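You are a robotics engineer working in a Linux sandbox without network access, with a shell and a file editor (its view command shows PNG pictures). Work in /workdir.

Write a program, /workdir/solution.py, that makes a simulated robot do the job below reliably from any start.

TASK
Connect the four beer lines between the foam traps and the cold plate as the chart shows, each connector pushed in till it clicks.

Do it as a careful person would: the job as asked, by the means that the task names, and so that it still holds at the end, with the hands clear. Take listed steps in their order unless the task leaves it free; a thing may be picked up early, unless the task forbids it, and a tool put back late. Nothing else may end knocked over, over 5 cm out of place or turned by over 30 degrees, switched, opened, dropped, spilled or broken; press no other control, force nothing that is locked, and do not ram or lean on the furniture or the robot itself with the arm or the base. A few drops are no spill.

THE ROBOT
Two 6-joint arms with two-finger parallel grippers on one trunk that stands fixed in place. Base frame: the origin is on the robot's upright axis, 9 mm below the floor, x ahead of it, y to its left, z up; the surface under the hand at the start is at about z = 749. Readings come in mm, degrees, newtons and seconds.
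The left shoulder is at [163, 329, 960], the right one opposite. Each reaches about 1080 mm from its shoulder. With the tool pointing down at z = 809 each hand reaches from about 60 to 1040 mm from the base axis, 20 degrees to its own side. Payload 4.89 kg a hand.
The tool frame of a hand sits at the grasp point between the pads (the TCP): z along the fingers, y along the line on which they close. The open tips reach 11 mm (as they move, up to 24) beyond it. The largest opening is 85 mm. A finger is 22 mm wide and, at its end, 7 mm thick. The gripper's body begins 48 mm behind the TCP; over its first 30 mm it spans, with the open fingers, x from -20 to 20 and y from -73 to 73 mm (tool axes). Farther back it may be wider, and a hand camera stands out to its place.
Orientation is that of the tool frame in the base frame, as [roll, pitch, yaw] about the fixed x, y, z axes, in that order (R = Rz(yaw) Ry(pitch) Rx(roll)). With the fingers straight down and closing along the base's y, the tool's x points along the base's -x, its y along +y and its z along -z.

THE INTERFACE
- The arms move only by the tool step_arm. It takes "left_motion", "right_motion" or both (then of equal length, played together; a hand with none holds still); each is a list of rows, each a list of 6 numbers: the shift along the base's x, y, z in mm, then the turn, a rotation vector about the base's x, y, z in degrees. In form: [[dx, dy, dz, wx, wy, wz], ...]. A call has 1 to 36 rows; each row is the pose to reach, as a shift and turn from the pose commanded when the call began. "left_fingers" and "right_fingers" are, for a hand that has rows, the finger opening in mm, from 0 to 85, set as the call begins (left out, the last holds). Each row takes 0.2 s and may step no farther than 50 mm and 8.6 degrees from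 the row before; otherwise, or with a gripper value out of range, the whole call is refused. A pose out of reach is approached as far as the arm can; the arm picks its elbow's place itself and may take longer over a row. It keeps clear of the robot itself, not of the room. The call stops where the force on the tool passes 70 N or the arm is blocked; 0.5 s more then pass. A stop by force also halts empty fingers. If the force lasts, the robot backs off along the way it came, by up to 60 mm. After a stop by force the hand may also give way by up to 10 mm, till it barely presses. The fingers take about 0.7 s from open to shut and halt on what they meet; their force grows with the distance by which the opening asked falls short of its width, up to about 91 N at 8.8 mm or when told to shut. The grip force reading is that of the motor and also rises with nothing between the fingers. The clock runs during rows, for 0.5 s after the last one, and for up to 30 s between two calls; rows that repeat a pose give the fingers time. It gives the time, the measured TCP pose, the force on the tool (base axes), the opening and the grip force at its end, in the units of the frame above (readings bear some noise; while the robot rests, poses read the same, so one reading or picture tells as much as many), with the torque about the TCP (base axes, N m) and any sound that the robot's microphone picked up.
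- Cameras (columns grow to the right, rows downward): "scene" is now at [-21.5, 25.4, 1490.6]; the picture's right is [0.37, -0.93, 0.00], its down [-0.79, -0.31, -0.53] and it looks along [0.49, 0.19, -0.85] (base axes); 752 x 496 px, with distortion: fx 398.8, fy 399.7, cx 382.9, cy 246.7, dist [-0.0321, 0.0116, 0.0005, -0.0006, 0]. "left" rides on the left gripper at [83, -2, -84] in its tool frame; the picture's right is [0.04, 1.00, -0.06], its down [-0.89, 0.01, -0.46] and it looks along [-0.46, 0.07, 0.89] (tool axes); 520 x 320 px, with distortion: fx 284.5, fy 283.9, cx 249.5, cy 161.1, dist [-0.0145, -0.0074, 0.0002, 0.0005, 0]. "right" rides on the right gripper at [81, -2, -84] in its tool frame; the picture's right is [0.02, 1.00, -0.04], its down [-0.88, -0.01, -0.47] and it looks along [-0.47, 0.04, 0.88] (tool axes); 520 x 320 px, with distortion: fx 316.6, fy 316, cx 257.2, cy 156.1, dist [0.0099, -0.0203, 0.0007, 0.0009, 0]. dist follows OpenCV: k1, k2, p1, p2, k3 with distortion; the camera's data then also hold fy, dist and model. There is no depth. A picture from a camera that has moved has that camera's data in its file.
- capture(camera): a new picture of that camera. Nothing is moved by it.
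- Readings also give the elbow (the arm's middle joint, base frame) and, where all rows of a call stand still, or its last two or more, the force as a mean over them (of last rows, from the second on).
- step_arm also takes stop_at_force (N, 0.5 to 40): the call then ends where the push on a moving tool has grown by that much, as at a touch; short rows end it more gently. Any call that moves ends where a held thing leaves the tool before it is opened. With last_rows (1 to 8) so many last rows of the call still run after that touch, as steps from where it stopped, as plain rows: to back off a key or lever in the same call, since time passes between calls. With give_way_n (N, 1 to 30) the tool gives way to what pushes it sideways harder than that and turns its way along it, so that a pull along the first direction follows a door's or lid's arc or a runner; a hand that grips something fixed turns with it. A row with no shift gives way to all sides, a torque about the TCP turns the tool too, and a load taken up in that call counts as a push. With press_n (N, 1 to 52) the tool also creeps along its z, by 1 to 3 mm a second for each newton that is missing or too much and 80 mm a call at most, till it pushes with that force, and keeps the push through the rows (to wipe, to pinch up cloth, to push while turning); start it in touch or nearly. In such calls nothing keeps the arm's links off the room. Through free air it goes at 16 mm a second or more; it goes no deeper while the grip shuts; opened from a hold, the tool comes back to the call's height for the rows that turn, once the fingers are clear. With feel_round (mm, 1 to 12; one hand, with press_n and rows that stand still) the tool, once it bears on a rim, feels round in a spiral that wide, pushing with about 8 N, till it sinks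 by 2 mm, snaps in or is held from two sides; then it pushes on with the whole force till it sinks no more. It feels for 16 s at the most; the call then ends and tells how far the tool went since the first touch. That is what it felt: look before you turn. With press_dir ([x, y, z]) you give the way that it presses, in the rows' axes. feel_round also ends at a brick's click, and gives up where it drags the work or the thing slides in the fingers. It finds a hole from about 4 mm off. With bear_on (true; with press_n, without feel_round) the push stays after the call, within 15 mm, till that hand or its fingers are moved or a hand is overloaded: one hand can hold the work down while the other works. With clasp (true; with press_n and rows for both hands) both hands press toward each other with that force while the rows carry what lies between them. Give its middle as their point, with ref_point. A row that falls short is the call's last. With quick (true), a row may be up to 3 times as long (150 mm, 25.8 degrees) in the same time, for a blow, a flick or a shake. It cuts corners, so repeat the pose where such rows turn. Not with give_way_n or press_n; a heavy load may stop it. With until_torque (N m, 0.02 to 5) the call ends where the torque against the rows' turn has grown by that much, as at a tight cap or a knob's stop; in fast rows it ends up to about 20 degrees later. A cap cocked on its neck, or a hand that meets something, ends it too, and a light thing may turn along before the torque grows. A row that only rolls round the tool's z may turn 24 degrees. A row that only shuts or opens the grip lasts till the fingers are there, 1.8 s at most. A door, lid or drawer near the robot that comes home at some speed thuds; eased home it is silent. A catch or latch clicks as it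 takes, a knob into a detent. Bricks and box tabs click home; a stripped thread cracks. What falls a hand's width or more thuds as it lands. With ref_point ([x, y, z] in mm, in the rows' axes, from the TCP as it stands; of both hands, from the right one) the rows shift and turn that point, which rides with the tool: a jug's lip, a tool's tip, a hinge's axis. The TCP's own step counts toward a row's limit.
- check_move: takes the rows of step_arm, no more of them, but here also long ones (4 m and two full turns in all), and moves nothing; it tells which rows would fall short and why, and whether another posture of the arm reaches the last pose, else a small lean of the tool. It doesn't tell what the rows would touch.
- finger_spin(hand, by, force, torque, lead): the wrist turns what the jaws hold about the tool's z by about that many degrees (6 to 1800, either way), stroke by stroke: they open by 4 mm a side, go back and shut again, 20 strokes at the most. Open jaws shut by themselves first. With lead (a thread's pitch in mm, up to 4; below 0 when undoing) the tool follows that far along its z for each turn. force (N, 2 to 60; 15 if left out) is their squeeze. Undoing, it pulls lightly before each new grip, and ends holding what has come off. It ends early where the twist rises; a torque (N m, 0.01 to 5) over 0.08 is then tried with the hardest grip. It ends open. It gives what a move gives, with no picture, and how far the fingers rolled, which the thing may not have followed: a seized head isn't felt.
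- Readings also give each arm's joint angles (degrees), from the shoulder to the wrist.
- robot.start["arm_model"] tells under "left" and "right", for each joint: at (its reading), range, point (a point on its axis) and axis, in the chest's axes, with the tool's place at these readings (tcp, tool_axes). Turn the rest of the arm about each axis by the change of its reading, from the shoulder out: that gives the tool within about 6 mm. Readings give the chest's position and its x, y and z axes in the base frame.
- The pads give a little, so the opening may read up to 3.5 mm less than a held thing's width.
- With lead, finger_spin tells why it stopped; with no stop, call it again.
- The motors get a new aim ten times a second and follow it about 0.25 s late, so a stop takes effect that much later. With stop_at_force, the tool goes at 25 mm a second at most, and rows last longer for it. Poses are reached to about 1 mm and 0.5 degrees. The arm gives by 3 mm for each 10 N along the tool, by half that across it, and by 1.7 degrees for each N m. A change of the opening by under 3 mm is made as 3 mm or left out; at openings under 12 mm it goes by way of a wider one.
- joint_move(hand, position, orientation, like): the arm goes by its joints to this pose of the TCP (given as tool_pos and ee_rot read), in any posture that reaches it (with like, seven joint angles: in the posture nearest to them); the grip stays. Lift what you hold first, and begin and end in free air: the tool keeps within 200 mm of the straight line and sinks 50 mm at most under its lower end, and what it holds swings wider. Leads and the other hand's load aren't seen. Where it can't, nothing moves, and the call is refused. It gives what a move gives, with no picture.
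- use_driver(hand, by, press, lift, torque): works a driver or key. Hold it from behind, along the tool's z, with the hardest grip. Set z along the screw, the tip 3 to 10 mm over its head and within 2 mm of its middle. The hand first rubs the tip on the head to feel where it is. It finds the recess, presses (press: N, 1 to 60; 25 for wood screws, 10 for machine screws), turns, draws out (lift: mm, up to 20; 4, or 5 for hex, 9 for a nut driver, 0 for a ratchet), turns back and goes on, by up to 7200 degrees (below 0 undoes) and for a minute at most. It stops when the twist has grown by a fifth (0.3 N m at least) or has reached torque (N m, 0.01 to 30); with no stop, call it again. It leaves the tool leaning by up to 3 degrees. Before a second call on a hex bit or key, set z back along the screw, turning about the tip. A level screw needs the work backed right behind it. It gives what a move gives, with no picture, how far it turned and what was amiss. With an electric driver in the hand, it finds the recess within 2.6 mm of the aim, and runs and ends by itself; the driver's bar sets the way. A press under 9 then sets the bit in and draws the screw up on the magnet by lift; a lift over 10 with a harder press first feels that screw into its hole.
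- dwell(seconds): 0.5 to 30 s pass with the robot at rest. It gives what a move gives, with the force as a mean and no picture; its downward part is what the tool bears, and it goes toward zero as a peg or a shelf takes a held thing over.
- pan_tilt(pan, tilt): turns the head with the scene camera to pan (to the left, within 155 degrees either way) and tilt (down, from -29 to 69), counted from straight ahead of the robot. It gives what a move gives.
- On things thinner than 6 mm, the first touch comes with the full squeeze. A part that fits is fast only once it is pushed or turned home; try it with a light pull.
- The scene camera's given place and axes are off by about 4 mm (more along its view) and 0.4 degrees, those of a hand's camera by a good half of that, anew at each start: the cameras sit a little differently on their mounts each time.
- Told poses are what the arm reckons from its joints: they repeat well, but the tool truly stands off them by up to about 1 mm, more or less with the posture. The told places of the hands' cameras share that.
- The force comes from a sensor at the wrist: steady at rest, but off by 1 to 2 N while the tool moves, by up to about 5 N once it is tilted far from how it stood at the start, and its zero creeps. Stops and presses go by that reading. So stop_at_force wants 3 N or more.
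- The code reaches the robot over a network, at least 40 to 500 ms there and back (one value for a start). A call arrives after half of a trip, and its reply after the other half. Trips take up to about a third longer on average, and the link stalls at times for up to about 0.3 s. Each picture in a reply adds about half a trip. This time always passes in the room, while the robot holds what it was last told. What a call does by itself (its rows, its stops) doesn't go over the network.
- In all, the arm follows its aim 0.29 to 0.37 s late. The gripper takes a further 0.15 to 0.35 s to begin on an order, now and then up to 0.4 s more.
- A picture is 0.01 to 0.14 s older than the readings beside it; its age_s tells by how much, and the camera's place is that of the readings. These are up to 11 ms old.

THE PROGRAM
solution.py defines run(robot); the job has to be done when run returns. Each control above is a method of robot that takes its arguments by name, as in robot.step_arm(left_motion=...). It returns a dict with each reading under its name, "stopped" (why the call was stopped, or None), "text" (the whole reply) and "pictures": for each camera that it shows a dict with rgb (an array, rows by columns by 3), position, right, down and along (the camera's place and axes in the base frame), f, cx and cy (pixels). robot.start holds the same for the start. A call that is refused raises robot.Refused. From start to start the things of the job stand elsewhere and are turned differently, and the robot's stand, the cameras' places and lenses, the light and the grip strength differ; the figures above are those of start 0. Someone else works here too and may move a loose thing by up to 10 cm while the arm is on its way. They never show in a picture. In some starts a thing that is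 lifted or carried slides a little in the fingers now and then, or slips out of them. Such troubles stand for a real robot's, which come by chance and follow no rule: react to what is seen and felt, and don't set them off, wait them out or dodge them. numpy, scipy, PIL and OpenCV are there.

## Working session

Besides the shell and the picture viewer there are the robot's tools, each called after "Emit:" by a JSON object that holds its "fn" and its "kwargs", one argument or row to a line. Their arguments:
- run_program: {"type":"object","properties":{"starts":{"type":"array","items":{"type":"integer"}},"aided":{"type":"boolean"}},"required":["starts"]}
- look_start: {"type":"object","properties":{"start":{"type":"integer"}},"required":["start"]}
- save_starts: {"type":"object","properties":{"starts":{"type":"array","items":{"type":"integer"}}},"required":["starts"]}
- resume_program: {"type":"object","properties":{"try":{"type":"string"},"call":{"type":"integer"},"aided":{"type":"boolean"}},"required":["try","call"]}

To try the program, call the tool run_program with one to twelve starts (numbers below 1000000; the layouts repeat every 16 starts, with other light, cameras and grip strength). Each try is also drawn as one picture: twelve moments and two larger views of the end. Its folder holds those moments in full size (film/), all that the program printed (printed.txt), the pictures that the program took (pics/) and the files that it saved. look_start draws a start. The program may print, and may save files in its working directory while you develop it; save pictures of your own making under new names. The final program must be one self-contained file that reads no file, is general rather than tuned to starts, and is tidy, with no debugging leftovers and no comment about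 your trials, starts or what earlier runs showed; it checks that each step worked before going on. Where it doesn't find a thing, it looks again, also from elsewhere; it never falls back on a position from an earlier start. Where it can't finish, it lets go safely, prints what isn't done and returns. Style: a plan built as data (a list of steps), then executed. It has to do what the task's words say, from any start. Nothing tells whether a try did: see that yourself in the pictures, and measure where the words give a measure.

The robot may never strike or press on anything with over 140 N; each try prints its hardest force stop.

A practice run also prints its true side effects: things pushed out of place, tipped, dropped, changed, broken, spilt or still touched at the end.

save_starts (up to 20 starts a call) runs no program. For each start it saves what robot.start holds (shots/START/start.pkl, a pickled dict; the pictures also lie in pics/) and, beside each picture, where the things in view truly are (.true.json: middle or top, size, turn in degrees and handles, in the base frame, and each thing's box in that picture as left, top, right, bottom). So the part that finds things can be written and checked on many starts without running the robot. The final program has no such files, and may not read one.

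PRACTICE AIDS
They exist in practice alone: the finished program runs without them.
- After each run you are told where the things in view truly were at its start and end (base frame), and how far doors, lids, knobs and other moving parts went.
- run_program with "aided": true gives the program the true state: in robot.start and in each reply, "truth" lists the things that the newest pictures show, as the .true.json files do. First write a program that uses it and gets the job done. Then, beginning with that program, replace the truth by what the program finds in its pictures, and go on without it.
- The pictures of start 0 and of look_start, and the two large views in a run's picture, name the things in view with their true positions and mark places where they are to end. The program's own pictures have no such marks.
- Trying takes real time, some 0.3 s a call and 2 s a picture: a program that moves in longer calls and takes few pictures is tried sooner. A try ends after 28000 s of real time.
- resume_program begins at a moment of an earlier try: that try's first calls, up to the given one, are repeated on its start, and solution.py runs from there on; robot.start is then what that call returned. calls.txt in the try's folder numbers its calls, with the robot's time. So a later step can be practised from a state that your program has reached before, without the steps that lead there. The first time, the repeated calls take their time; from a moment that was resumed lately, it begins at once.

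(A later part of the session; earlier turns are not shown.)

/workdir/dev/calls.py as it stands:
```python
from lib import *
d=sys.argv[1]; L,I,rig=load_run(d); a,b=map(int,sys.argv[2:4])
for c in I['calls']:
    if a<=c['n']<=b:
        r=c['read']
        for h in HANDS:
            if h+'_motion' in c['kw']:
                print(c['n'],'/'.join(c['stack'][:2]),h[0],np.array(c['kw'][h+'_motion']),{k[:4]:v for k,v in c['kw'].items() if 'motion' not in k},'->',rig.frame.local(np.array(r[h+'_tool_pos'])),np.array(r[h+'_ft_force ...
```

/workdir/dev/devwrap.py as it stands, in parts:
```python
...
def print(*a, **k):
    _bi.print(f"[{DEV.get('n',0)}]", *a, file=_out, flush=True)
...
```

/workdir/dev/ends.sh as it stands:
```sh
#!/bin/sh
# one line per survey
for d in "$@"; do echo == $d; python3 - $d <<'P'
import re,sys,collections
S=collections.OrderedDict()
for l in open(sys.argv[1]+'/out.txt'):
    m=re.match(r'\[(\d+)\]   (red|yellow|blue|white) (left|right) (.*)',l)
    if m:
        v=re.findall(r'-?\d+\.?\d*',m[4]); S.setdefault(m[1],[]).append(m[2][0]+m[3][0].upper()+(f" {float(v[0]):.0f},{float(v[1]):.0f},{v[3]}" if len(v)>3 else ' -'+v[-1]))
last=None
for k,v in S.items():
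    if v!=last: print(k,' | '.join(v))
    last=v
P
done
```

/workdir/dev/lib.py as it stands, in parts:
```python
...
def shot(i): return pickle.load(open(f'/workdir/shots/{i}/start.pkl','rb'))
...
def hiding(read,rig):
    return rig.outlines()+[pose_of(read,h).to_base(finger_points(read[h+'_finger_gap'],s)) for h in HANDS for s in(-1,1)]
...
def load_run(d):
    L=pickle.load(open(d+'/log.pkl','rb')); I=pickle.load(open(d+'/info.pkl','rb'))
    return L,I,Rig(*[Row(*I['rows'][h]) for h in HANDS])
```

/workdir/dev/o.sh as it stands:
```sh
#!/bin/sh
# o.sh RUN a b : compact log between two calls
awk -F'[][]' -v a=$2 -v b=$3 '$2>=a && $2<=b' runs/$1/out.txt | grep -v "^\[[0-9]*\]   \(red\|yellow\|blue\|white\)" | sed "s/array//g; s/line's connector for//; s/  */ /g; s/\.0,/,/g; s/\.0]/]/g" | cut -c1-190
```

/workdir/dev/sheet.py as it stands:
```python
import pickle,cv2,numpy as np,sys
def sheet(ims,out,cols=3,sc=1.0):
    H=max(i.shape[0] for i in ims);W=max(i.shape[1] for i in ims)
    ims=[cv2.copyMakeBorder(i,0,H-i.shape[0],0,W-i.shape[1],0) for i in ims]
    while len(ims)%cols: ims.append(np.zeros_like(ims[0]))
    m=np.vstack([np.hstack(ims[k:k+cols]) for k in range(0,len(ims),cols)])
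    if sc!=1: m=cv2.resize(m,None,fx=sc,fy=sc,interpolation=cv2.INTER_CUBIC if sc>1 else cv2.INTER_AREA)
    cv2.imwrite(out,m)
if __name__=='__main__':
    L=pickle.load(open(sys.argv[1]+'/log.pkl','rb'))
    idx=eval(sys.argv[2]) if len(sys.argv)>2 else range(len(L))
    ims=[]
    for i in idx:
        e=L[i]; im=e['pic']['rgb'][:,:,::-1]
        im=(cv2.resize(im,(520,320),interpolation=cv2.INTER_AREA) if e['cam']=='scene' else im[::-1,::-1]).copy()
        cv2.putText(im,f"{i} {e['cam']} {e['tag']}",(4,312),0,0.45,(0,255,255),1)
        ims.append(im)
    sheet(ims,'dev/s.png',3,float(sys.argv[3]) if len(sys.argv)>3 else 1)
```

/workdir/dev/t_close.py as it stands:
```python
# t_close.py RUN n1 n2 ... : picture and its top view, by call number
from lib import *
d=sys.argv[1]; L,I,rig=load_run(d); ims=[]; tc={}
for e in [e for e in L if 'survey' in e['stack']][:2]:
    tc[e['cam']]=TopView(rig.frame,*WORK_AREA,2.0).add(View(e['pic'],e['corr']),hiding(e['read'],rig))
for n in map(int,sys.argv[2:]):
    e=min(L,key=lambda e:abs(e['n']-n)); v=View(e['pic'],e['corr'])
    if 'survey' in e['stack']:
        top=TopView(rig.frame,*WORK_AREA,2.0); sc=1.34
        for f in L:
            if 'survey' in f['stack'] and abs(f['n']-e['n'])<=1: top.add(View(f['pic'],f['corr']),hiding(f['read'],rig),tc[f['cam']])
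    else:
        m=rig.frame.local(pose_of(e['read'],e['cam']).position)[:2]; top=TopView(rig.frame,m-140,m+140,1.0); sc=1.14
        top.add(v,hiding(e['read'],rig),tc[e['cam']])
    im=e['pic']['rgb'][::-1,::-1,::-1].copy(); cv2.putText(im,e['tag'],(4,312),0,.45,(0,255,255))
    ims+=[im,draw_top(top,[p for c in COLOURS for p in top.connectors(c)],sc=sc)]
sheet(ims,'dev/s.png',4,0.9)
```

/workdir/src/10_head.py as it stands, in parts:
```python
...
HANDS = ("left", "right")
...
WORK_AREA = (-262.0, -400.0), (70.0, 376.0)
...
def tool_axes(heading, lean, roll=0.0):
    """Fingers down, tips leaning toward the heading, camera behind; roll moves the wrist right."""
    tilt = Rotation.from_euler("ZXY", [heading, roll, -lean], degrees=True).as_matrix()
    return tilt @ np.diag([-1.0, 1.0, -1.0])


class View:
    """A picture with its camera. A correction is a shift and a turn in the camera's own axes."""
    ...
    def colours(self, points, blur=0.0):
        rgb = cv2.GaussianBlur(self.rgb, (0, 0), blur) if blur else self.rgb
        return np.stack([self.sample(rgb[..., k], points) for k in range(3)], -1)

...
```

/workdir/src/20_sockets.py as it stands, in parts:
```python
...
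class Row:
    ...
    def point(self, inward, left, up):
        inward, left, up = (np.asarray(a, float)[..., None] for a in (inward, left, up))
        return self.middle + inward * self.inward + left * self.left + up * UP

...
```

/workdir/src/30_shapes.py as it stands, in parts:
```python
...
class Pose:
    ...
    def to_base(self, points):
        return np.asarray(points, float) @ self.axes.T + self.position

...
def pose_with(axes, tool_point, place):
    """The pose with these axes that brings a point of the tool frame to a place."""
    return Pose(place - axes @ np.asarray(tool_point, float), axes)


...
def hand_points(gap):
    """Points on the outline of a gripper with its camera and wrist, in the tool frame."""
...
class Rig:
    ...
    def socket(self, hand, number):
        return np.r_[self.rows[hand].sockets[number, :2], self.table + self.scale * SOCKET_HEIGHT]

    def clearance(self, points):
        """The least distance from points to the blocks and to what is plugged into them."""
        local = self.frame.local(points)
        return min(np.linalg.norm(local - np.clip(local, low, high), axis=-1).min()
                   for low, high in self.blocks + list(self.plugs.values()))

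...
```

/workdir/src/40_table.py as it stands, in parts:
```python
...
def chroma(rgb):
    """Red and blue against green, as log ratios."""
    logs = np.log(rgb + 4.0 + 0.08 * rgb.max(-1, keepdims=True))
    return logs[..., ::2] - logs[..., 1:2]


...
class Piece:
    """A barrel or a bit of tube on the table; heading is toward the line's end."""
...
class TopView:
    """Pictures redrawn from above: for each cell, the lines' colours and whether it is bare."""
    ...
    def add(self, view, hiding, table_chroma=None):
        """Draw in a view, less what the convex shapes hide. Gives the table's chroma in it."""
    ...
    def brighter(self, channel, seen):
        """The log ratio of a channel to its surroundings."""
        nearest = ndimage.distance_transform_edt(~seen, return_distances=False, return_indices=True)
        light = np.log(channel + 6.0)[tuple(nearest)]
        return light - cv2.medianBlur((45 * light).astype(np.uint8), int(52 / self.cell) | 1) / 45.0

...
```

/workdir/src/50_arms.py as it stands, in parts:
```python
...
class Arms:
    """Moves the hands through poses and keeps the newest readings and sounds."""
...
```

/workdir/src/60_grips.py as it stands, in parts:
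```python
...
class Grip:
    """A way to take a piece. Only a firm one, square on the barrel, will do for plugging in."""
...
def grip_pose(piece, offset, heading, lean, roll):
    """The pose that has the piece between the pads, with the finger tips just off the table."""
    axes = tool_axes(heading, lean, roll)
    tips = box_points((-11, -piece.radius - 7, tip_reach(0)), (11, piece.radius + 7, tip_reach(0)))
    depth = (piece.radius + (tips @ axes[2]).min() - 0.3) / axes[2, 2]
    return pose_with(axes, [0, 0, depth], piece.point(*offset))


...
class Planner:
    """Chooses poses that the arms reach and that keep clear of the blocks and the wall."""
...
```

```bash
cd /workdir && dev/o.sh 018_start24 435 465 | grep -E "steer|push\+ 4"; dev/o.sh 018_start25 310 356 | grep -E "steer|push\+ 4"; python3 dev/calls.py runs/018_start22 180 190 60 | cut -c1-200; python3 dev/calls.py runs/018_start29 184 201 20 | cut -c1-170; dev/ends.sh runs/018_start29 | cut -c1-200; python3 dev/t_close.py runs/018_start29 61 163 181 218
```

```text
[443] push+ 4 4.1 [-6.2 -0.4 1.1] []
[445] steer 4.5 3.8 [-7.8 -4.1 9.8] 15.3 20.6
[446] steer 4.2 3.7 [-10. -3.4 16.7] 15.3 20.6
[451] push+ 4 4.6 [-6. 2. 4.5] []
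[453] steer 7.1 4.4 [-5.7 -1.3 11.3] 15.3 19.6
[454] steer 7.0 4.1 [-10.7 -1.6 19.8] 15.6 19.9
[459] push+ 4 4.5 [-4.8 2.4 4.2] []
[326] push+ 4 4.8 [ 0.3 -0.7 2.8] []
[328] steer 1.0 4.8 [-2.8 -0.3 2. ] 15.2 16.8
[329] steer 0.9 4.8 [-1.6 -2.6 -0.1] 15.2 16.3
[330] steer 0.8 4.8 [-1.9 -2.4 -0.3] 15.2 16.1
[331] steer 0.8 4.8 [-1. -2.8 -1.8] 15.2 16.8
[336] push+ 4 5.0 [-1.6 -2.8 -0.2] []
[338] steer 2.4 4.9 [-2.6 -2.5 3.2] 15.2 16.2
[339] steer 2.3 4.8 [-4. -2.4 6.4] 15.2 15.9
[340] steer 2.2 4.7 [-5.4 -2. 9.6] 15.2 15.8
[341] steer 2.1 4.7 [-6.5 -1.4 12.7] 15.2 15.6
[346] push+ 4 5.0 [-0.9 -0.3 6.7] []
[348] steer 3.7 4.9 [ 1.4 -3. 1.4] 15.2 16.3
[349] steer 3.7 5.0 [ 1.5 -2.4 -6.4] 15.2 16.0
[350] steer 3.4 4.5 [ 1.9 -3.9 -11. ] 15.2 16.4
[351] steer 1.7 4.4 [ 2.7 -4.4 -12.7] 15.2 16.5
180 settle/land l [ 0.8  0.3  0.4 -0.1  0.1 -0.1] {} -> [-151.1  243.6   41.6] [ 0.3  0.6 -0.4] 29.2  
181 settle/land l [-0.5 -0.7  0.4 -0.1  0.1 -0.1] {} -> [-151.6  242.2   42.5] [ 0.5  1.1 -0.4] 29.2  
182 settle/land l [-0.2  0.5 -0.4 -0.1  0.1 -0.1] {} -> [-151.9  243.2   42.4] [0.2 1.  0. ] 29.2  
183 land/close_on l [  0.    2.7 -16.1   0.   -0.2  -0.2] {'stop': 7} -> [-152.1  245.4   26.1] [ 0.4  0.9 -0.4] 29.6  
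184 close_on/take l [ 0.  0.  0.  0. -0. -0.] {'left': 0.0} -> [-152.   245.3   27.2] [0.7 1.1 0.7] 15.3  
185 close_on/take l [0. 0. 0. 0. 0. 0.] {} -> [-151.7  245.9   26.4] [ 0.5 -0.3  4.9] 15.3  
188 travel/see_piece r [ -93.7  -43.1 -175.9  -23.6  -21.8 -101.2] {'righ': 36.0} -> [-102.2 -175.6  306.2] [-0.7 -0.8 -0.6] 45.2  stopped in row 1 (left hand): the force on the tool passed i
189 set_fingers/rise l [0. 0. 0. 0. 0. 0.] {'left': 29.6} -> [-151.8  246.1   27.7] [ 0.2  0.6 -0.4] 29.6  
190 rise/free_hands l [ 0.1 -3.4 98.6  0.   0.   0. ] {} -> [-152.2  242.6  126.1] [ 0.2  1.3 -0.7] 29.6  
184 travel/see_piece r [ -18.6   66.6 -178.4  -18.    -5.1  -85.5] {'righ': 36.0} -> [-147.  -128.1  129.1] [0.8 0.  0.5] 36.0  
186 close_on/take r [ -0.7  -0.9 -89.    0.    0.   -1.5] {'righ': 29.6} -> [-146.9 -129.3   40.7] [ 0.9 -0.2  0.5] 30.1  
187 land/close_on r [ -0.2  -0.  -16.    0.2  -0.1   0.2] {'stop': 7} -> [-146.9 -129.2   24.5] [ 0.9 -0.3  0.6] 30.1  
188 close_on/take r [ 0.  0.  0.  0. -0.  0.] {'righ': 0.0} -> [-146.6 -128.8   26.5] [ 0.9 -1.7  5. ] 5.2  
189 close_on/take r [0. 0. 0. 0. 0. 0.] {} -> [-146.6 -128.8   26.5] [ 0.8 -1.6  4.7] 5.2  
190 haul/lift r [ 6.7 12.3 56.8  0.   0.   0. ] {'stop': 16} -> [-146.8 -115.6   80.2] [ 1.9 -2.8 -1.5] 5.2  
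192 haul/lay_down r [-107.7  -48.3    0.     0.2   -0.1   -2.3] {'stop': 16} -> [-169.9 -150.7   81.5] [10.3  0.3 -2.8] 5.2  stopped in row 4 (ri
193 haul/lift r [0. 0. 0. 0. 0. 0.] {'stop': 16} -> [-170.  -150.6   81.5] [10.2  0.3 -3.2] 5.2  
195 haul/lay_down r [-69.7 -31.3   0.    0.1  -0.1  -1.5] {'stop': 16} -> [-171.6 -153.2   81.7] [14.6  1.9 -3.6] 5.2  stopped in row 2 (ri
196 free_hands/connect_lines r [  0.   0. -53.   0.   0.   0.] {'stop': 6} -> [-173.5 -152.    30.3] [10.9  3.7  1.4] 5.2  
197 set_fingers/rise r [0. 0. 0. 0. 0. 0.] {'righ': 28.0} -> [-171.6 -150.9   31.4] [ 0.7 -0.2  0.4] 28.1  
198 rise/free_hands r [-0.  -0.  96.5  0.   0.   0. ] {} -> [-168.7 -156.8  120.1] [ 16.8 -10.2 -12.5] 29.2  
200 travel/park r [ 53.3 -59.7 183.1  18.1   4.7  87.9] {'righ': 29.0} -> [-127.  -161.7  174.8] [ 16.9   5.1 -18. ] 29.2  stopped in row 9 (ri
== runs/018_start29
60 rL -157,305,95 | rR -75,-173,-81 | yL -47 | yR -184,-254,-87 | bL -61,243,99 | bR -92,-235,-94 | wL -114,205,81 | wR -107,-285,-88
81 rL -152,245,91 | rR -151,-240,-93 | yL -47 | yR -184,-255,-87 | bL -61,245,99 | bR -85,-232,-91 | wL -115,142,72 | wR -94,-336,-70
162 rL -151,245,91 | rR -151,-240,-93 | yL -47 | yR -184,-254,-87 | wL -115,141,72 | wR -93,-336,-70
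182 rL -128,343,93 | rR -147,-131,-86 | yL -47 | yR -184,-254,-87 | wL -96,243,87 | wR -123,-246,-86
217 rL -62,150,80 | rR -35,-319,-90 | yL -249,226,101 | yR -186,-254,-88 | wL -38 | wR -162,-392,-105
238 rL -61,150,80 | rR -35,-319,-90 | yL -47 | yR -186,-255,-88 | wL -38 | wR -162,-393,-104
259 rL -60,150,78 | rR -35,-319,-90 | yL -47 | yR -186,-255,-88 | wL -38 | wR -162,-392,-104
282 rL -64,172,69 | rR -136,-283,-105 | yL -47 | yR -186,-255,-88 | wL -47 | wR -164,-376,-96
395 rR -134,-189,-84 | yL -47 | yR -186,-255,-88 | wL -175,192,92 | wR -168,-294,-99
409 rR -134,-189,-84 | yL -47 | yR -186,-255,-89 | wL -175,192,92 | wR -168,-294,-99
423 rR -134,-189,-84 | yL -47 | yR -186,-255,-89 | wL -175,192,92 | wR -168,-294,-100
515 rR -124,-171,-78 | yL -47 | yR -186,-254,-90
589 rR -145,-178,-95 | yL -47 | yR -187,-254,-91
```

View /workdir/dev/s.png

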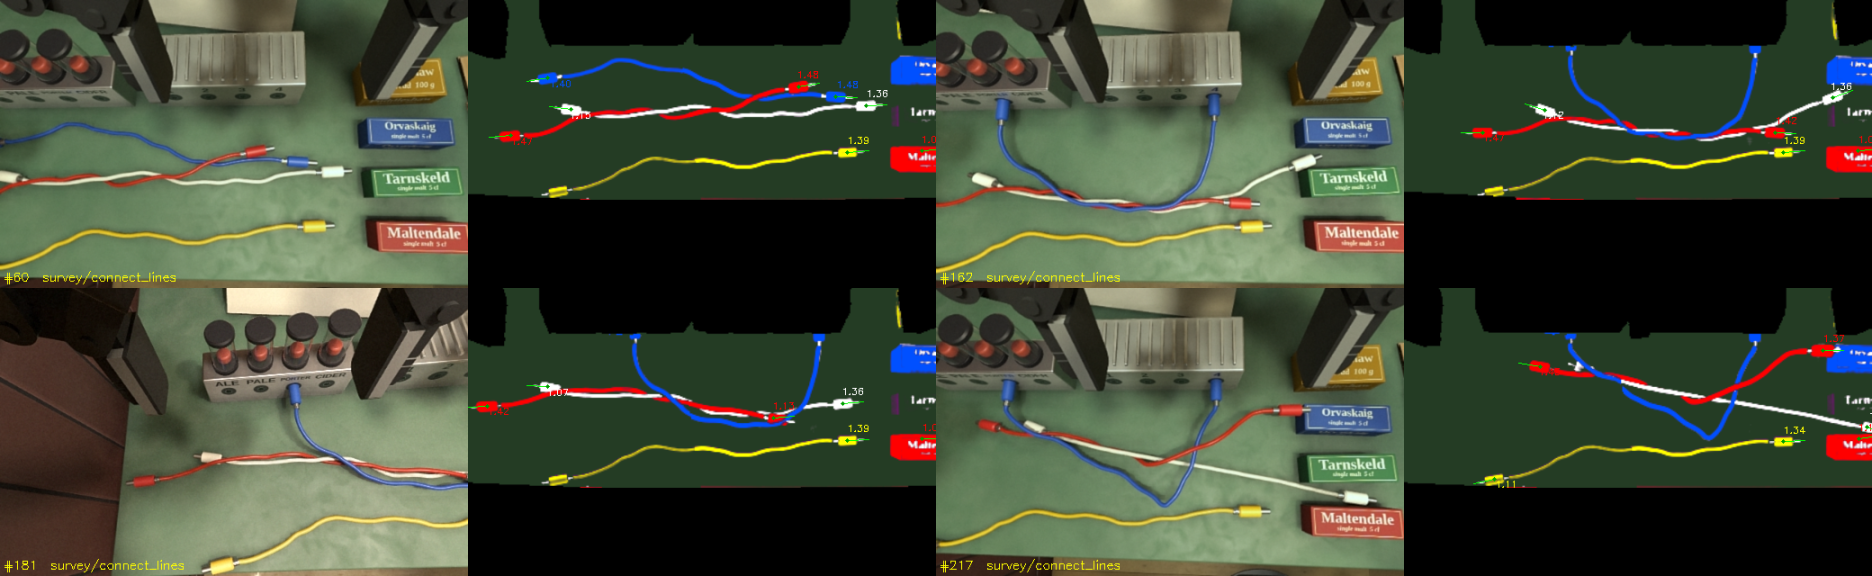

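```bash
cd /workdir && cat dev/t_reg.py; python3 - <<'EOF'
import sys; sys.path.insert(0,'/workdir/dev')
from lib import *
L,I,rig=load_run('runs/018_start29')
e=[e for e in L if 'survey' in e['stack'] and e['cam']=='left'][0]
v=View(e['pic'],e['corr']); top=TopView(rig.frame,*WORK_AREA,2.0); tc=top.add(v,hiding(e['read'],rig))
rgb=v.colours(top.points,0.8); seen=top.seen>0
b=top.brighter(rgb[...,0],seen); t=chroma(rgb)-tc
j=int((226+400)/2)
for i in range(0,14): print(top.x[i,j],rgb[i,j],t[i,j].round(2).tolist(),round(b[i,j],2),top.paint['yellow'][i,j].round(2))
# least lean at the sockets
s=shot(29); arms=Arms(type('R',(),{'start':s})); P=Planner(arms,rig)
pc=Piece('red',rig.frame.point(-100,200,7.8),0,1)
for lean0 in (11,16):
  g=Grip(None,'left',pc,True,lean0,30,grip_pose(pc,(-3,0),0,lean0,0),0)
  for h in HANDS:
    for depth in (8,14):
        print(lean0,h,depth,[min(l for l in range(-20,30) if rig.clearance(pose_with(tool_axes(rig.frame.heading,l),g.tip,rig.socket(h,k)+depth*rig.frame.inward).to_base(hand_points(16)))>0) for k in range(4)])
EOF
```

```text
# detection regression over all logged surveys and close looks with truth
from lib import *
miss=false=ok=0; err=[]
for d in sorted(glob.glob(sys.argv[1] if len(sys.argv)>1 else 'runs/01*')):
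    try: L,I,rig=load_run(d)
    except Exception: continue
    tc={}
    S=[e for e in L if 'survey' in e['stack']]
    for a,b in zip(S[::2],S[1::2]):
        top=TopView(rig.frame,*WORK_AREA,2.0)
        for f in (a,b): tc[f['cam']]=top.add(View(f['pic'],f['corr']),hiding(f['read'],rig),tc.get(f['cam']))
        if not a['truth']: continue
        T={(t['name'],tuple(t['centre'])) for f in (a,b) for t in f['truth'] or [] if 'connector' in t['name']}
        for c in COLOURS:
            P=top.connectors(c)
            for n,p in T:
                p=np.array(p)
                if n.startswith(c) and p[2]<rig.table+25:
                    q=min(P,key=lambda q:np.linalg.norm(q.centre-p),default=None)
                    if q is None or np.linalg.norm((q.centre-p)[:2])>6: miss+=1; print('miss',d,a['n'],c,rig.frame.local(p),q and np.linalg.norm(q.centre-p).round())
                    else: ok+=1; err.append([(q.centre-p)@ahead(q.heading),(q.centre-p)@ahead(q.heading+90),q.score])
print(ok,miss,np.mean(err,0).round(2),np.std(err,0).round(2),np.min(err,0))
-262.0 [143.4 115.9  78.9] [0.27000001072883606, -0.10999999940395355] -0.0 0.0
-260.0 [142.4 116.   77.1] [0.25999999046325684, -0.12999999523162842] -0.0 0.0
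-258.0 [155.4 132.5  73.2] [0.2199999988079071, -0.28999999165534973] 0.06 0.0
-256.0 [217.6 196.4  98.3] [0.17000000178813934, -0.3799999952316284] 0.41 0.89
-254.0 [246.6 229.4 119.8] [0.15000000596046448, -0.3499999940395355] 0.55 0.76
-252.0 [249.9 238.4 137.9] [0.11999999731779099, -0.25999999046325684] 0.57 0.47
-250.0 [250.6 240.2 143.6] [0.11999999731779099, -0.23999999463558197] 0.57 0.38
-248.0 [247.8 230.  123.1] [0.15000000596046448, -0.33000001311302185] 0.56 0.7
-246.0 [243.8 212.6  92.5] [0.20000000298023224, -0.49000000953674316] 0.54 1.0
-244.0 [228.6 186.5  65.3] [0.25999999046325684, -0.6499999761581421] 0.5 1.0
-242.0 [175.9 139.   47. ] [0.28999999165534973, -0.6600000262260437] 0.25 0.62
-240.0 [105.6  90.1  45.7] [0.2199999988079071, -0.3499999940395355] -0.24 0.0
-238.0 [95.6 97.2 73.4] [0.07000000029802322, -0.029999999329447746] -0.33 0.0
-236.0 [115.7 124.8  98.9] [0.009999999776482582, 0.009999999776482582] -0.15 0.0
11 left 8 [3, 3, 3, 3]
11 left 14 [4, 4, 4, 4]
11 right 8 [-20, -20, -20, -20]
11 right 14 [-8, -8, -8, -8]
16 left 8 [-5, -5, -5, -5]
16 left 14 [-2, -2, -2, -2]
16 right 8 [-18, -18, -18, -18]
16 right 14 [-8, -8, -8, -8]
```

```bash
cd /workdir && ls && wc -l src/*.py && cat src/10_head.py src/20_sockets.py src/30_shapes.py
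```

```text
build.sh
dev
pics
runs
shots
solution.py
src
src_014
start0
  154 src/10_head.py
  129 src/20_sockets.py
  106 src/30_shapes.py
  202 src/40_table.py
   69 src/45_chart.py
  168 src/50_arms.py
  287 src/60_grips.py
  147 src/65_insertion.py
  511 src/70_job.py
 1773 total
"""Connect the four beer lines between the foam traps and the cold plate as the chart shows.

The left hand serves the foam traps and the right hand the cold plate. The robot finds the two
rows of sockets, calibrates each hand camera on them and reads the chart. Then, line by line, it
takes one connector in each hand, carries the line over and pushes each connector in until it
clicks. Lengths are in mm, angles in degrees and forces in newtons, all in the base frame.
"""
import functools
import itertools
from dataclasses import dataclass, field, replace

import cv2
import numpy as np
from scipy import ndimage
from scipy.optimize import least_squares
from scipy.spatial import cKDTree
from scipy.spatial.transform import Rotation

HANDS = ("left", "right")
OTHER = {"left": "right", "right": "left"}
SIDE = {"left": 1, "right": -1}
SOCKET_NAMES = {"left": ("ALE", "PALE", "PORTER", "CIDER"),
                "right": ("socket 1", "socket 2", "socket 3", "socket 4")}
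COLOURS = ("red", "yellow", "blue", "white")
UP = np.array([0.0, 0.0, 1.0])

# Rough sizes of the things; places, heights and the sockets' spacing are measured at each start.
TABLE_GUESS = 742.0
SOCKET_HEIGHT, SOCKET_PITCH, SOCKET_RADIUS = 40.0, 50.0, 11.5
BLOCK_HALF_WIDTH, BLOCK_DEPTH, BLOCK_HEIGHT = 111.0, 95.0, 78.0
TRAP_SETBACK, TRAP_HALF_WIDTH, TRAP_HEIGHT = 8.0, 95.0, 150.0
PIN_LENGTH, BARREL_LENGTH, BARREL_RADIUS, FERRULE_LENGTH = 13.7, 29.4, 7.8, 7.8
BARREL_GAPS = 13.3, 17.5
TUBE_RADIUS, TUBE_LENGTH, TUBE_STEP = 3.5, 470.0, 8.0
CHART_SETBACK = 260.0
# The table in front of the blocks, counted from between their faces: (inward, left) of two
# corners. A wall stands along its left edge.
WORK_AREA = (-262.0, -400.0), (70.0, 376.0)
EDGE, BRINK = WORK_AREA[0][0] + 12.0, WORK_AREA[0][0] + 26.0


class Trouble(Exception):
    """A step did not work; the message says what was seen or felt."""


# ------------------------------------------------------------------------------------ geometry

def unit(v):
    v = np.asarray(v, float)
    return v / np.linalg.norm(v, axis=-1, keepdims=True)


def ahead(heading):
    """The level unit vector with this heading."""
    angle = np.radians(np.asarray(heading, float))
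    return np.stack([np.cos(angle), np.sin(angle), 0.0 * angle], -1)


def heading_of(v):
    return float(np.degrees(np.arctan2(v[1], v[0])))


def wrap(angle):
    return (angle + 180.0) % 360.0 - 180.0


def turn(vector):
    """The matrix of a rotation vector in degrees."""
    return Rotation.from_rotvec(vector, degrees=True).as_matrix()


def turn_between(first, second):
    """The rotation vector, in degrees about the base axes, that takes one frame to another."""
    return Rotation.from_matrix(second @ first.T).as_rotvec(degrees=True)


def tool_axes(heading, lean, roll=0.0):
    """Fingers down, tips leaning toward the heading, camera behind; roll moves the wrist right."""
    tilt = Rotation.from_euler("ZXY", [heading, roll, -lean], degrees=True).as_matrix()
    return tilt @ np.diag([-1.0, 1.0, -1.0])


class View:
    """A picture with its camera. A correction is a shift and a turn in the camera's own axes."""

    def __init__(self, picture, correction=np.zeros(6)):
        self.picture = picture
        self.rgb = np.asarray(picture["rgb"], np.float32)
        u, _, vt = np.linalg.svd(np.array([picture[k] for k in ("right", "down", "along")]).T)
        self.told = np.array(picture["position"], float), u @ vt
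        self.focal = np.array([picture["f"], picture.get("fy", picture["f"])])
        self.centre = np.array([picture["cx"], picture["cy"]])
        self.dist = np.array(picture.get("dist", np.zeros(5)), float)
        self.correct(correction)

    def correct(self, correction):
        position, axes = self.told
        self.position = position + axes @ correction[:3]
        self.axes = axes @ turn(correction[3:])

    def project(self, points):
        """Pixels of points; those behind the camera or far outside its field get -1000."""
        q = (np.asarray(points, float) - self.position) @ self.axes
        depth = np.maximum(q[..., 2], 1e-3)
        x, y = np.clip(q[..., 0] / depth, -9, 9), np.clip(q[..., 1] / depth, -9, 9)
        k1, k2, p1, p2, k3 = self.dist
        r = x * x + y * y
        gain = 1 + r * (k1 + r * (k2 + r * k3))
        bent = np.stack([x * gain + 2 * p1 * x * y + p2 * (r + 2 * x * x),
                         y * gain + 2 * p2 * x * y + p1 * (r + 2 * y * y)], -1)
        return np.where((r < 3)[..., None], bent * self.focal + self.centre, -1000.0)

    def rays(self, pixels):
        pixels = np.asarray(pixels, float)
        matrix = np.array([[self.focal[0], 0, self.centre[0]], [0, self.focal[1], self.centre[1]],
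                           [0, 0, 1]])
        flat = cv2.undistortPoints(pixels.reshape(-1, 1, 2), matrix, self.dist).reshape(-1, 2)
        rays = unit(np.c_[flat, np.ones(len(flat))] @ self.axes.T)
        return rays.reshape(pixels.shape[:-1] + (3,))

    def on_plane(self, pixels, point, normal=UP):
        rays = self.rays(pixels)
        return self.position + rays * ((point - self.position) @ normal / (rays @ normal))[..., None]

    def sees(self, points, border=1.0):
        pixels = self.project(points)
        size = np.array(self.rgb.shape[1::-1]) - 1
        return np.all((pixels >= border) & (pixels <= size - border), axis=-1)

    def sees_past(self, points, shapes):
        """Which of the points are in the picture and not behind one of the convex shapes."""
        hidden = np.zeros(self.rgb.shape[:2], np.uint8)
        for shape in shapes:
            pixels = self.project(shape)
            pixels = pixels[pixels[:, 0] > -999].astype(np.int32)
            if len(pixels) > 2:
                cv2.fillConvexPoly(hidden, cv2.convexHull(pixels), 1)
        hidden = cv2.dilate(hidden, np.ones((3, 3))).astype(np.float32)
        return self.sees(points) & (self.sample(hidden, points) < 0.5)

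    def colours(self, points, blur=0.0):
        rgb = cv2.GaussianBlur(self.rgb, (0, 0), blur) if blur else self.rgb
        return np.stack([self.sample(rgb[..., k], points) for k in range(3)], -1)

    def sample(self, image, points):
        """Values of a one-channel image of this view at the pixels of the points."""
        pixels = self.project(points)
        return ndimage.map_coordinates(image, [pixels[..., 1], pixels[..., 0]], order=1,
                                       mode="nearest")

    def log_grey(self, blur):
        return np.log(cv2.GaussianBlur(self.rgb.mean(2), (0, 0), blur) + 6.0)


# ------------------------------------------------------------------------------------- sockets

@dataclass(eq=False)
class Row:
    """Four sockets on an upright face, numbered from the left; heading is the way in."""
    middle: np.ndarray
    heading: float
    pitch: float = SOCKET_PITCH
    score: float = 0.0

    @property
    def inward(self):
        return ahead(self.heading)

    @property
    def left(self):
        return ahead(self.heading + 90)

    @property
    def sockets(self):
        return self.middle + np.outer([1.5, 0.5, -0.5, -1.5], self.left) * self.pitch

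    def point(self, inward, left, up):
        inward, left, up = (np.asarray(a, float)[..., None] for a in (inward, left, up))
        return self.middle + inward * self.inward + left * self.left + up * UP

    def local(self, points):
        return (points - self.middle) @ np.array([self.inward, self.left, UP]).T


def face_circle(row, radius, angles):
    """Offsets on the face of a row; angle 0 is up."""
    a = np.radians(np.asarray(angles, float))[..., None]
    return np.asarray(radius)[..., None] * (np.sin(a) * row.left + np.cos(a) * UP)


def dark_spots(view, height):
    """Dark blobs of a socket's size, placed on the level plane at this height."""
    found = []
    for sigma in 1.3 * 1.35 ** np.arange(9):
        response = view.log_grey(1.7 * sigma) - view.log_grey(0.8 * sigma)
        peaks = (response == ndimage.maximum_filter(response, 5)) & (response > 0.04)
        pixels = np.argwhere(peaks)[:, ::-1].astype(float)
        if len(pixels):
            points = view.on_plane(pixels, height * UP)
            depth = (points - view.position) @ view.axes[:, 2]
            size = sigma * depth / view.focal[0]
            keep = (size > 4.5) & (size < 8.5) & (np.hypot(points[:, 0], points[:, 1]) < 1400)
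            found += zip(response[peaks][keep], points[keep])
    spots = np.empty((0, 3))
    for _, point in sorted(found, key=lambda f: -f[0])[:900]:
        if not np.any(np.linalg.norm(spots - point, axis=1) < 9):
            spots = np.vstack([spots, point])
    return spots


def find_rows(view, height):
    """Rows of four dark discs on a plain lighter face, the best first."""
    spots = dark_spots(view, height)
    if len(spots) < 4:
        return []
    tree, grey, rows = cKDTree(spots), view.log_grey(0.5), []
    for i, j in tree.query_pairs(3.5 * SOCKET_PITCH):
        first, last = sorted([spots[i], spots[j]], key=lambda p: -p[1])
        pitch, heading = np.linalg.norm(first - last) / 3, heading_of(first - last) - 90
        if pitch < 0.82 * SOCKET_PITCH or abs(heading) > 60:
            continue
        misses, which = tree.query(first + np.outer(np.arange(4) / 3, last - first))
        if misses.max() > 8:
            continue
        row = Row(spots[which].mean(0), heading, pitch)
        centres = row.sockets[:, None]
        inside = view.sample(grey, centres + face_circle(row, 7.0, np.arange(0, 360, 30)))
        outside = view.sample(grey, centres + face_circle(row, 18.0, np.arange(60, 301, 20)))
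        below = view.sample(grey, np.array([row.point(0, a, -23) for a in range(-80, 81, 5)]))
        contrast = np.quantile(outside, 0.15, axis=1) - np.quantile(inside, 0.7, axis=1)
        row.score = np.sort(contrast)[:2].mean() - 3 * np.abs(np.diff(below)).mean()
        rows.append(row)
    return sorted((row for row in rows if row.score > 0.25), key=lambda row: -row.score)


def find_row_pair(view, height):
    """The foam traps' row and the cold plate's row, which stand side by side, or None."""
    best, best_score = None, 0.0
    for traps, plate in itertools.permutations(find_rows(view, height), 2):
        inward, left, _ = plate.local(traps.middle)
        beside = 215 < left < 380 and abs(inward) < 70 and abs(traps.heading - plate.heading) < 25
        if beside and traps.score + plate.score > best_score:
            best, best_score = (traps, plate), traps.score + plate.score
    return best


def socket_pixel(view, row, guess):
    """The pixel of a socket's centre, from a circle fitted to its rim, or None if it is hidden."""
    grey = view.log_grey(0.7)
    angles = np.arange(0, 360, 7.5)
    spokes = np.c_[np.sin(np.radians(angles)), np.cos(np.radians(angles)), np.ones(len(angles))]
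    centre, radius = np.array(guess, float), SOCKET_RADIUS * row.pitch / SOCKET_PITCH
    for reach in (5.0, 3.0, 2.0):
        radii = radius + np.arange(-reach, reach, 0.1)
        points = centre + face_circle(row, radii[None], angles[:, None])
        if not view.sees(points).all():
            return None
        slope = ndimage.gaussian_filter1d(view.sample(grey, points), 5, axis=1, order=1)
        rim = radii[slope.argmax(1)]
        fit = least_squares(lambda c: spokes @ c - rim, [0, 0, radius], loss="cauchy", f_scale=0.3)
        centre, radius = centre + fit.x[0] * row.left + fit.x[1] * UP, fit.x[2]
    round_enough = np.mean(np.abs(fit.fun) < 0.7) > 0.7
    return view.project(centre) if round_enough and 8.5 < radius < 14 else None


def fit_row(sightings, row):
    """The row and the camera's correction that best explain (view, socket, pixel) sightings."""
    views = {id(view): view for view, _, _ in sightings}.values()
    spread = np.array([2.0, 2.0, 3.0, 0.25, 0.25, 0.25])

    def misfit(x):
        for view in views:
            view.correct(x[5:])
        sockets = Row(x[:3], x[3], x[4]).sockets
        errors = [(view.project(sockets[k]) - pixel) / 0.4 for view, k, pixel in sightings]
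        return np.concatenate(errors + [x[5:] / spread])

    start = np.r_[row.middle, row.heading, row.pitch, np.zeros(6)]
    fit = least_squares(misfit, least_squares(misfit, start).x, loss="soft_l1", f_scale=2.0)
    error = 0.4 * np.median(np.abs(fit.fun[:-6]))
    return Row(fit.x[:3], fit.x[3], fit.x[4]), fit.x[5:], error


# -------------------------------------------------------------------------------------- shapes

@dataclass(eq=False)
class Pose:
    position: np.ndarray
    axes: np.ndarray

    def shifted(self, shift):
        return Pose(self.position + shift, self.axes)

    def drawn_back(self, distance):
        return self.shifted(-distance * self.axes[:, 2])

    def to_base(self, points):
        return np.asarray(points, float) @ self.axes.T + self.position

    def to_tool(self, points):
        return (np.asarray(points, float) - self.position) @ self.axes

    def toward(self, other, share):
        return Pose(self.position + share * (other.position - self.position),
                    turn(share * turn_between(self.axes, other.axes)) @ self.axes)

    def row_to(self, other):
        return np.r_[other.position - self.position, turn_between(self.axes, other.axes)].tolist()


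def pose_with(axes, tool_point, place):
    """The pose with these axes that brings a point of the tool frame to a place."""
    return Pose(place - axes @ np.asarray(tool_point, float), axes)


def box_points(low, high, counts=(2, 2, 2)):
    return np.array(list(itertools.product(*map(np.linspace, low, high, counts))))


def tip_reach(gap):
    """How far the finger tips stand beyond the TCP at this opening."""
    return np.interp(gap, [16, 26, 36, 60, 85], [24.4, 23.9, 23.0, 19.0, 11.0])


def finger_points(gap, side):
    """Points on the outline of one finger and its links, in the tool frame."""
    heights = [-48, -27, -12, 2, tip_reach(gap)]
    z = np.linspace(heights[0], heights[-1], 14)
    half_width = np.interp(z, heights, [20, 20, 12, 11, 11])
    thickness = np.interp(z, heights, [39, 31, 16, 9, 7])
    outline = [(x, y) for x in (-1, 1) for y in (0, 0.5, 1)] + [(x, 1) for x in (-0.5, 0, 0.5)]
    return np.vstack([np.c_[x * half_width, side * (gap / 2 + y * thickness), z]
                      for x, y in outline])


@functools.lru_cache(maxsize=None)
def hand_points(gap):
    """Points on the outline of a gripper with its camera and wrist, in the tool frame."""
    body = [box_points((-20, -65, -78), (20, 65, -62), (4, 9, 2)),
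            box_points((68, -18, -112), (102, 18, -72), (3, 3, 3))]
    rings = [radius * ahead(angle) + z * UP for angle in range(0, 360, 20)
             for radius, z in ((42, -85), (42, -115), (48, -145), (48, -180))]
    return np.vstack([finger_points(gap, -1), finger_points(gap, 1)] + body + rings)


class Rig:
    """The two blocks. Its frame lies on the table between them, in the plane of their faces."""

    def __init__(self, traps, plate):
        self.rows = {"left": traps, "right": plate}
        self.scale = (traps.pitch + plate.pitch) / (2 * SOCKET_PITCH)
        middle = (traps.middle + plate.middle) / 2
        self.table = middle[2] - self.scale * SOCKET_HEIGHT
        self.frame = Row(np.r_[middle[:2], self.table], heading_of(traps.middle - plate.middle) - 90)
        self.blocks = [self.box(row, 0, BLOCK_HALF_WIDTH, BLOCK_HEIGHT) for row in (traps, plate)]
        self.blocks.append(self.box(traps, TRAP_SETBACK, TRAP_HALF_WIDTH, TRAP_HEIGHT))
        self.plugs = {}

    def box(self, row, setback, half_width, height):
        foot = self.frame.local(row.middle) * [1, 1, 0]
        return (foot + self.scale * np.array([setback, -half_width, -20]),
                foot + self.scale * np.array([BLOCK_DEPTH, half_width, height]))

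    def socket(self, hand, number):
        return np.r_[self.rows[hand].sockets[number, :2], self.table + self.scale * SOCKET_HEIGHT]

    def clearance(self, points):
        """The least distance from points to the blocks and to what is plugged into them."""
        local = self.frame.local(points)
        return min(np.linalg.norm(local - np.clip(local, low, high), axis=-1).min()
                   for low, high in self.blocks + list(self.plugs.values()))

    def add_plug(self, hand, number):
        mouth = self.frame.local(self.socket(hand, number))
        self.plugs[hand, number] = mouth + [-45, -9, -60], mouth + [0, 9, 9]

    def outlines(self):
        return [self.frame.point(*box_points(low * [1, 1, 0], high, (9, 9, 9)).T)
                for low, high in self.blocks]

    def loop(self, trap, socket):
        """About where a line will lie on the table when it is plugged in at both ends."""
        first, second = (self.frame.local(self.socket(*end))[1] for end in zip(HANDS, (trap, socket)))
        across, out, _ = ahead(np.arange(1, 180, 2)).T
        depth = 0.53 * TUBE_LENGTH - 0.42 * (first - second)
        return self.frame.point(-25 - (depth + 15) * out ** 0.75,
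                                (first + second + (first - second) * across) / 2, BARREL_RADIUS)
```

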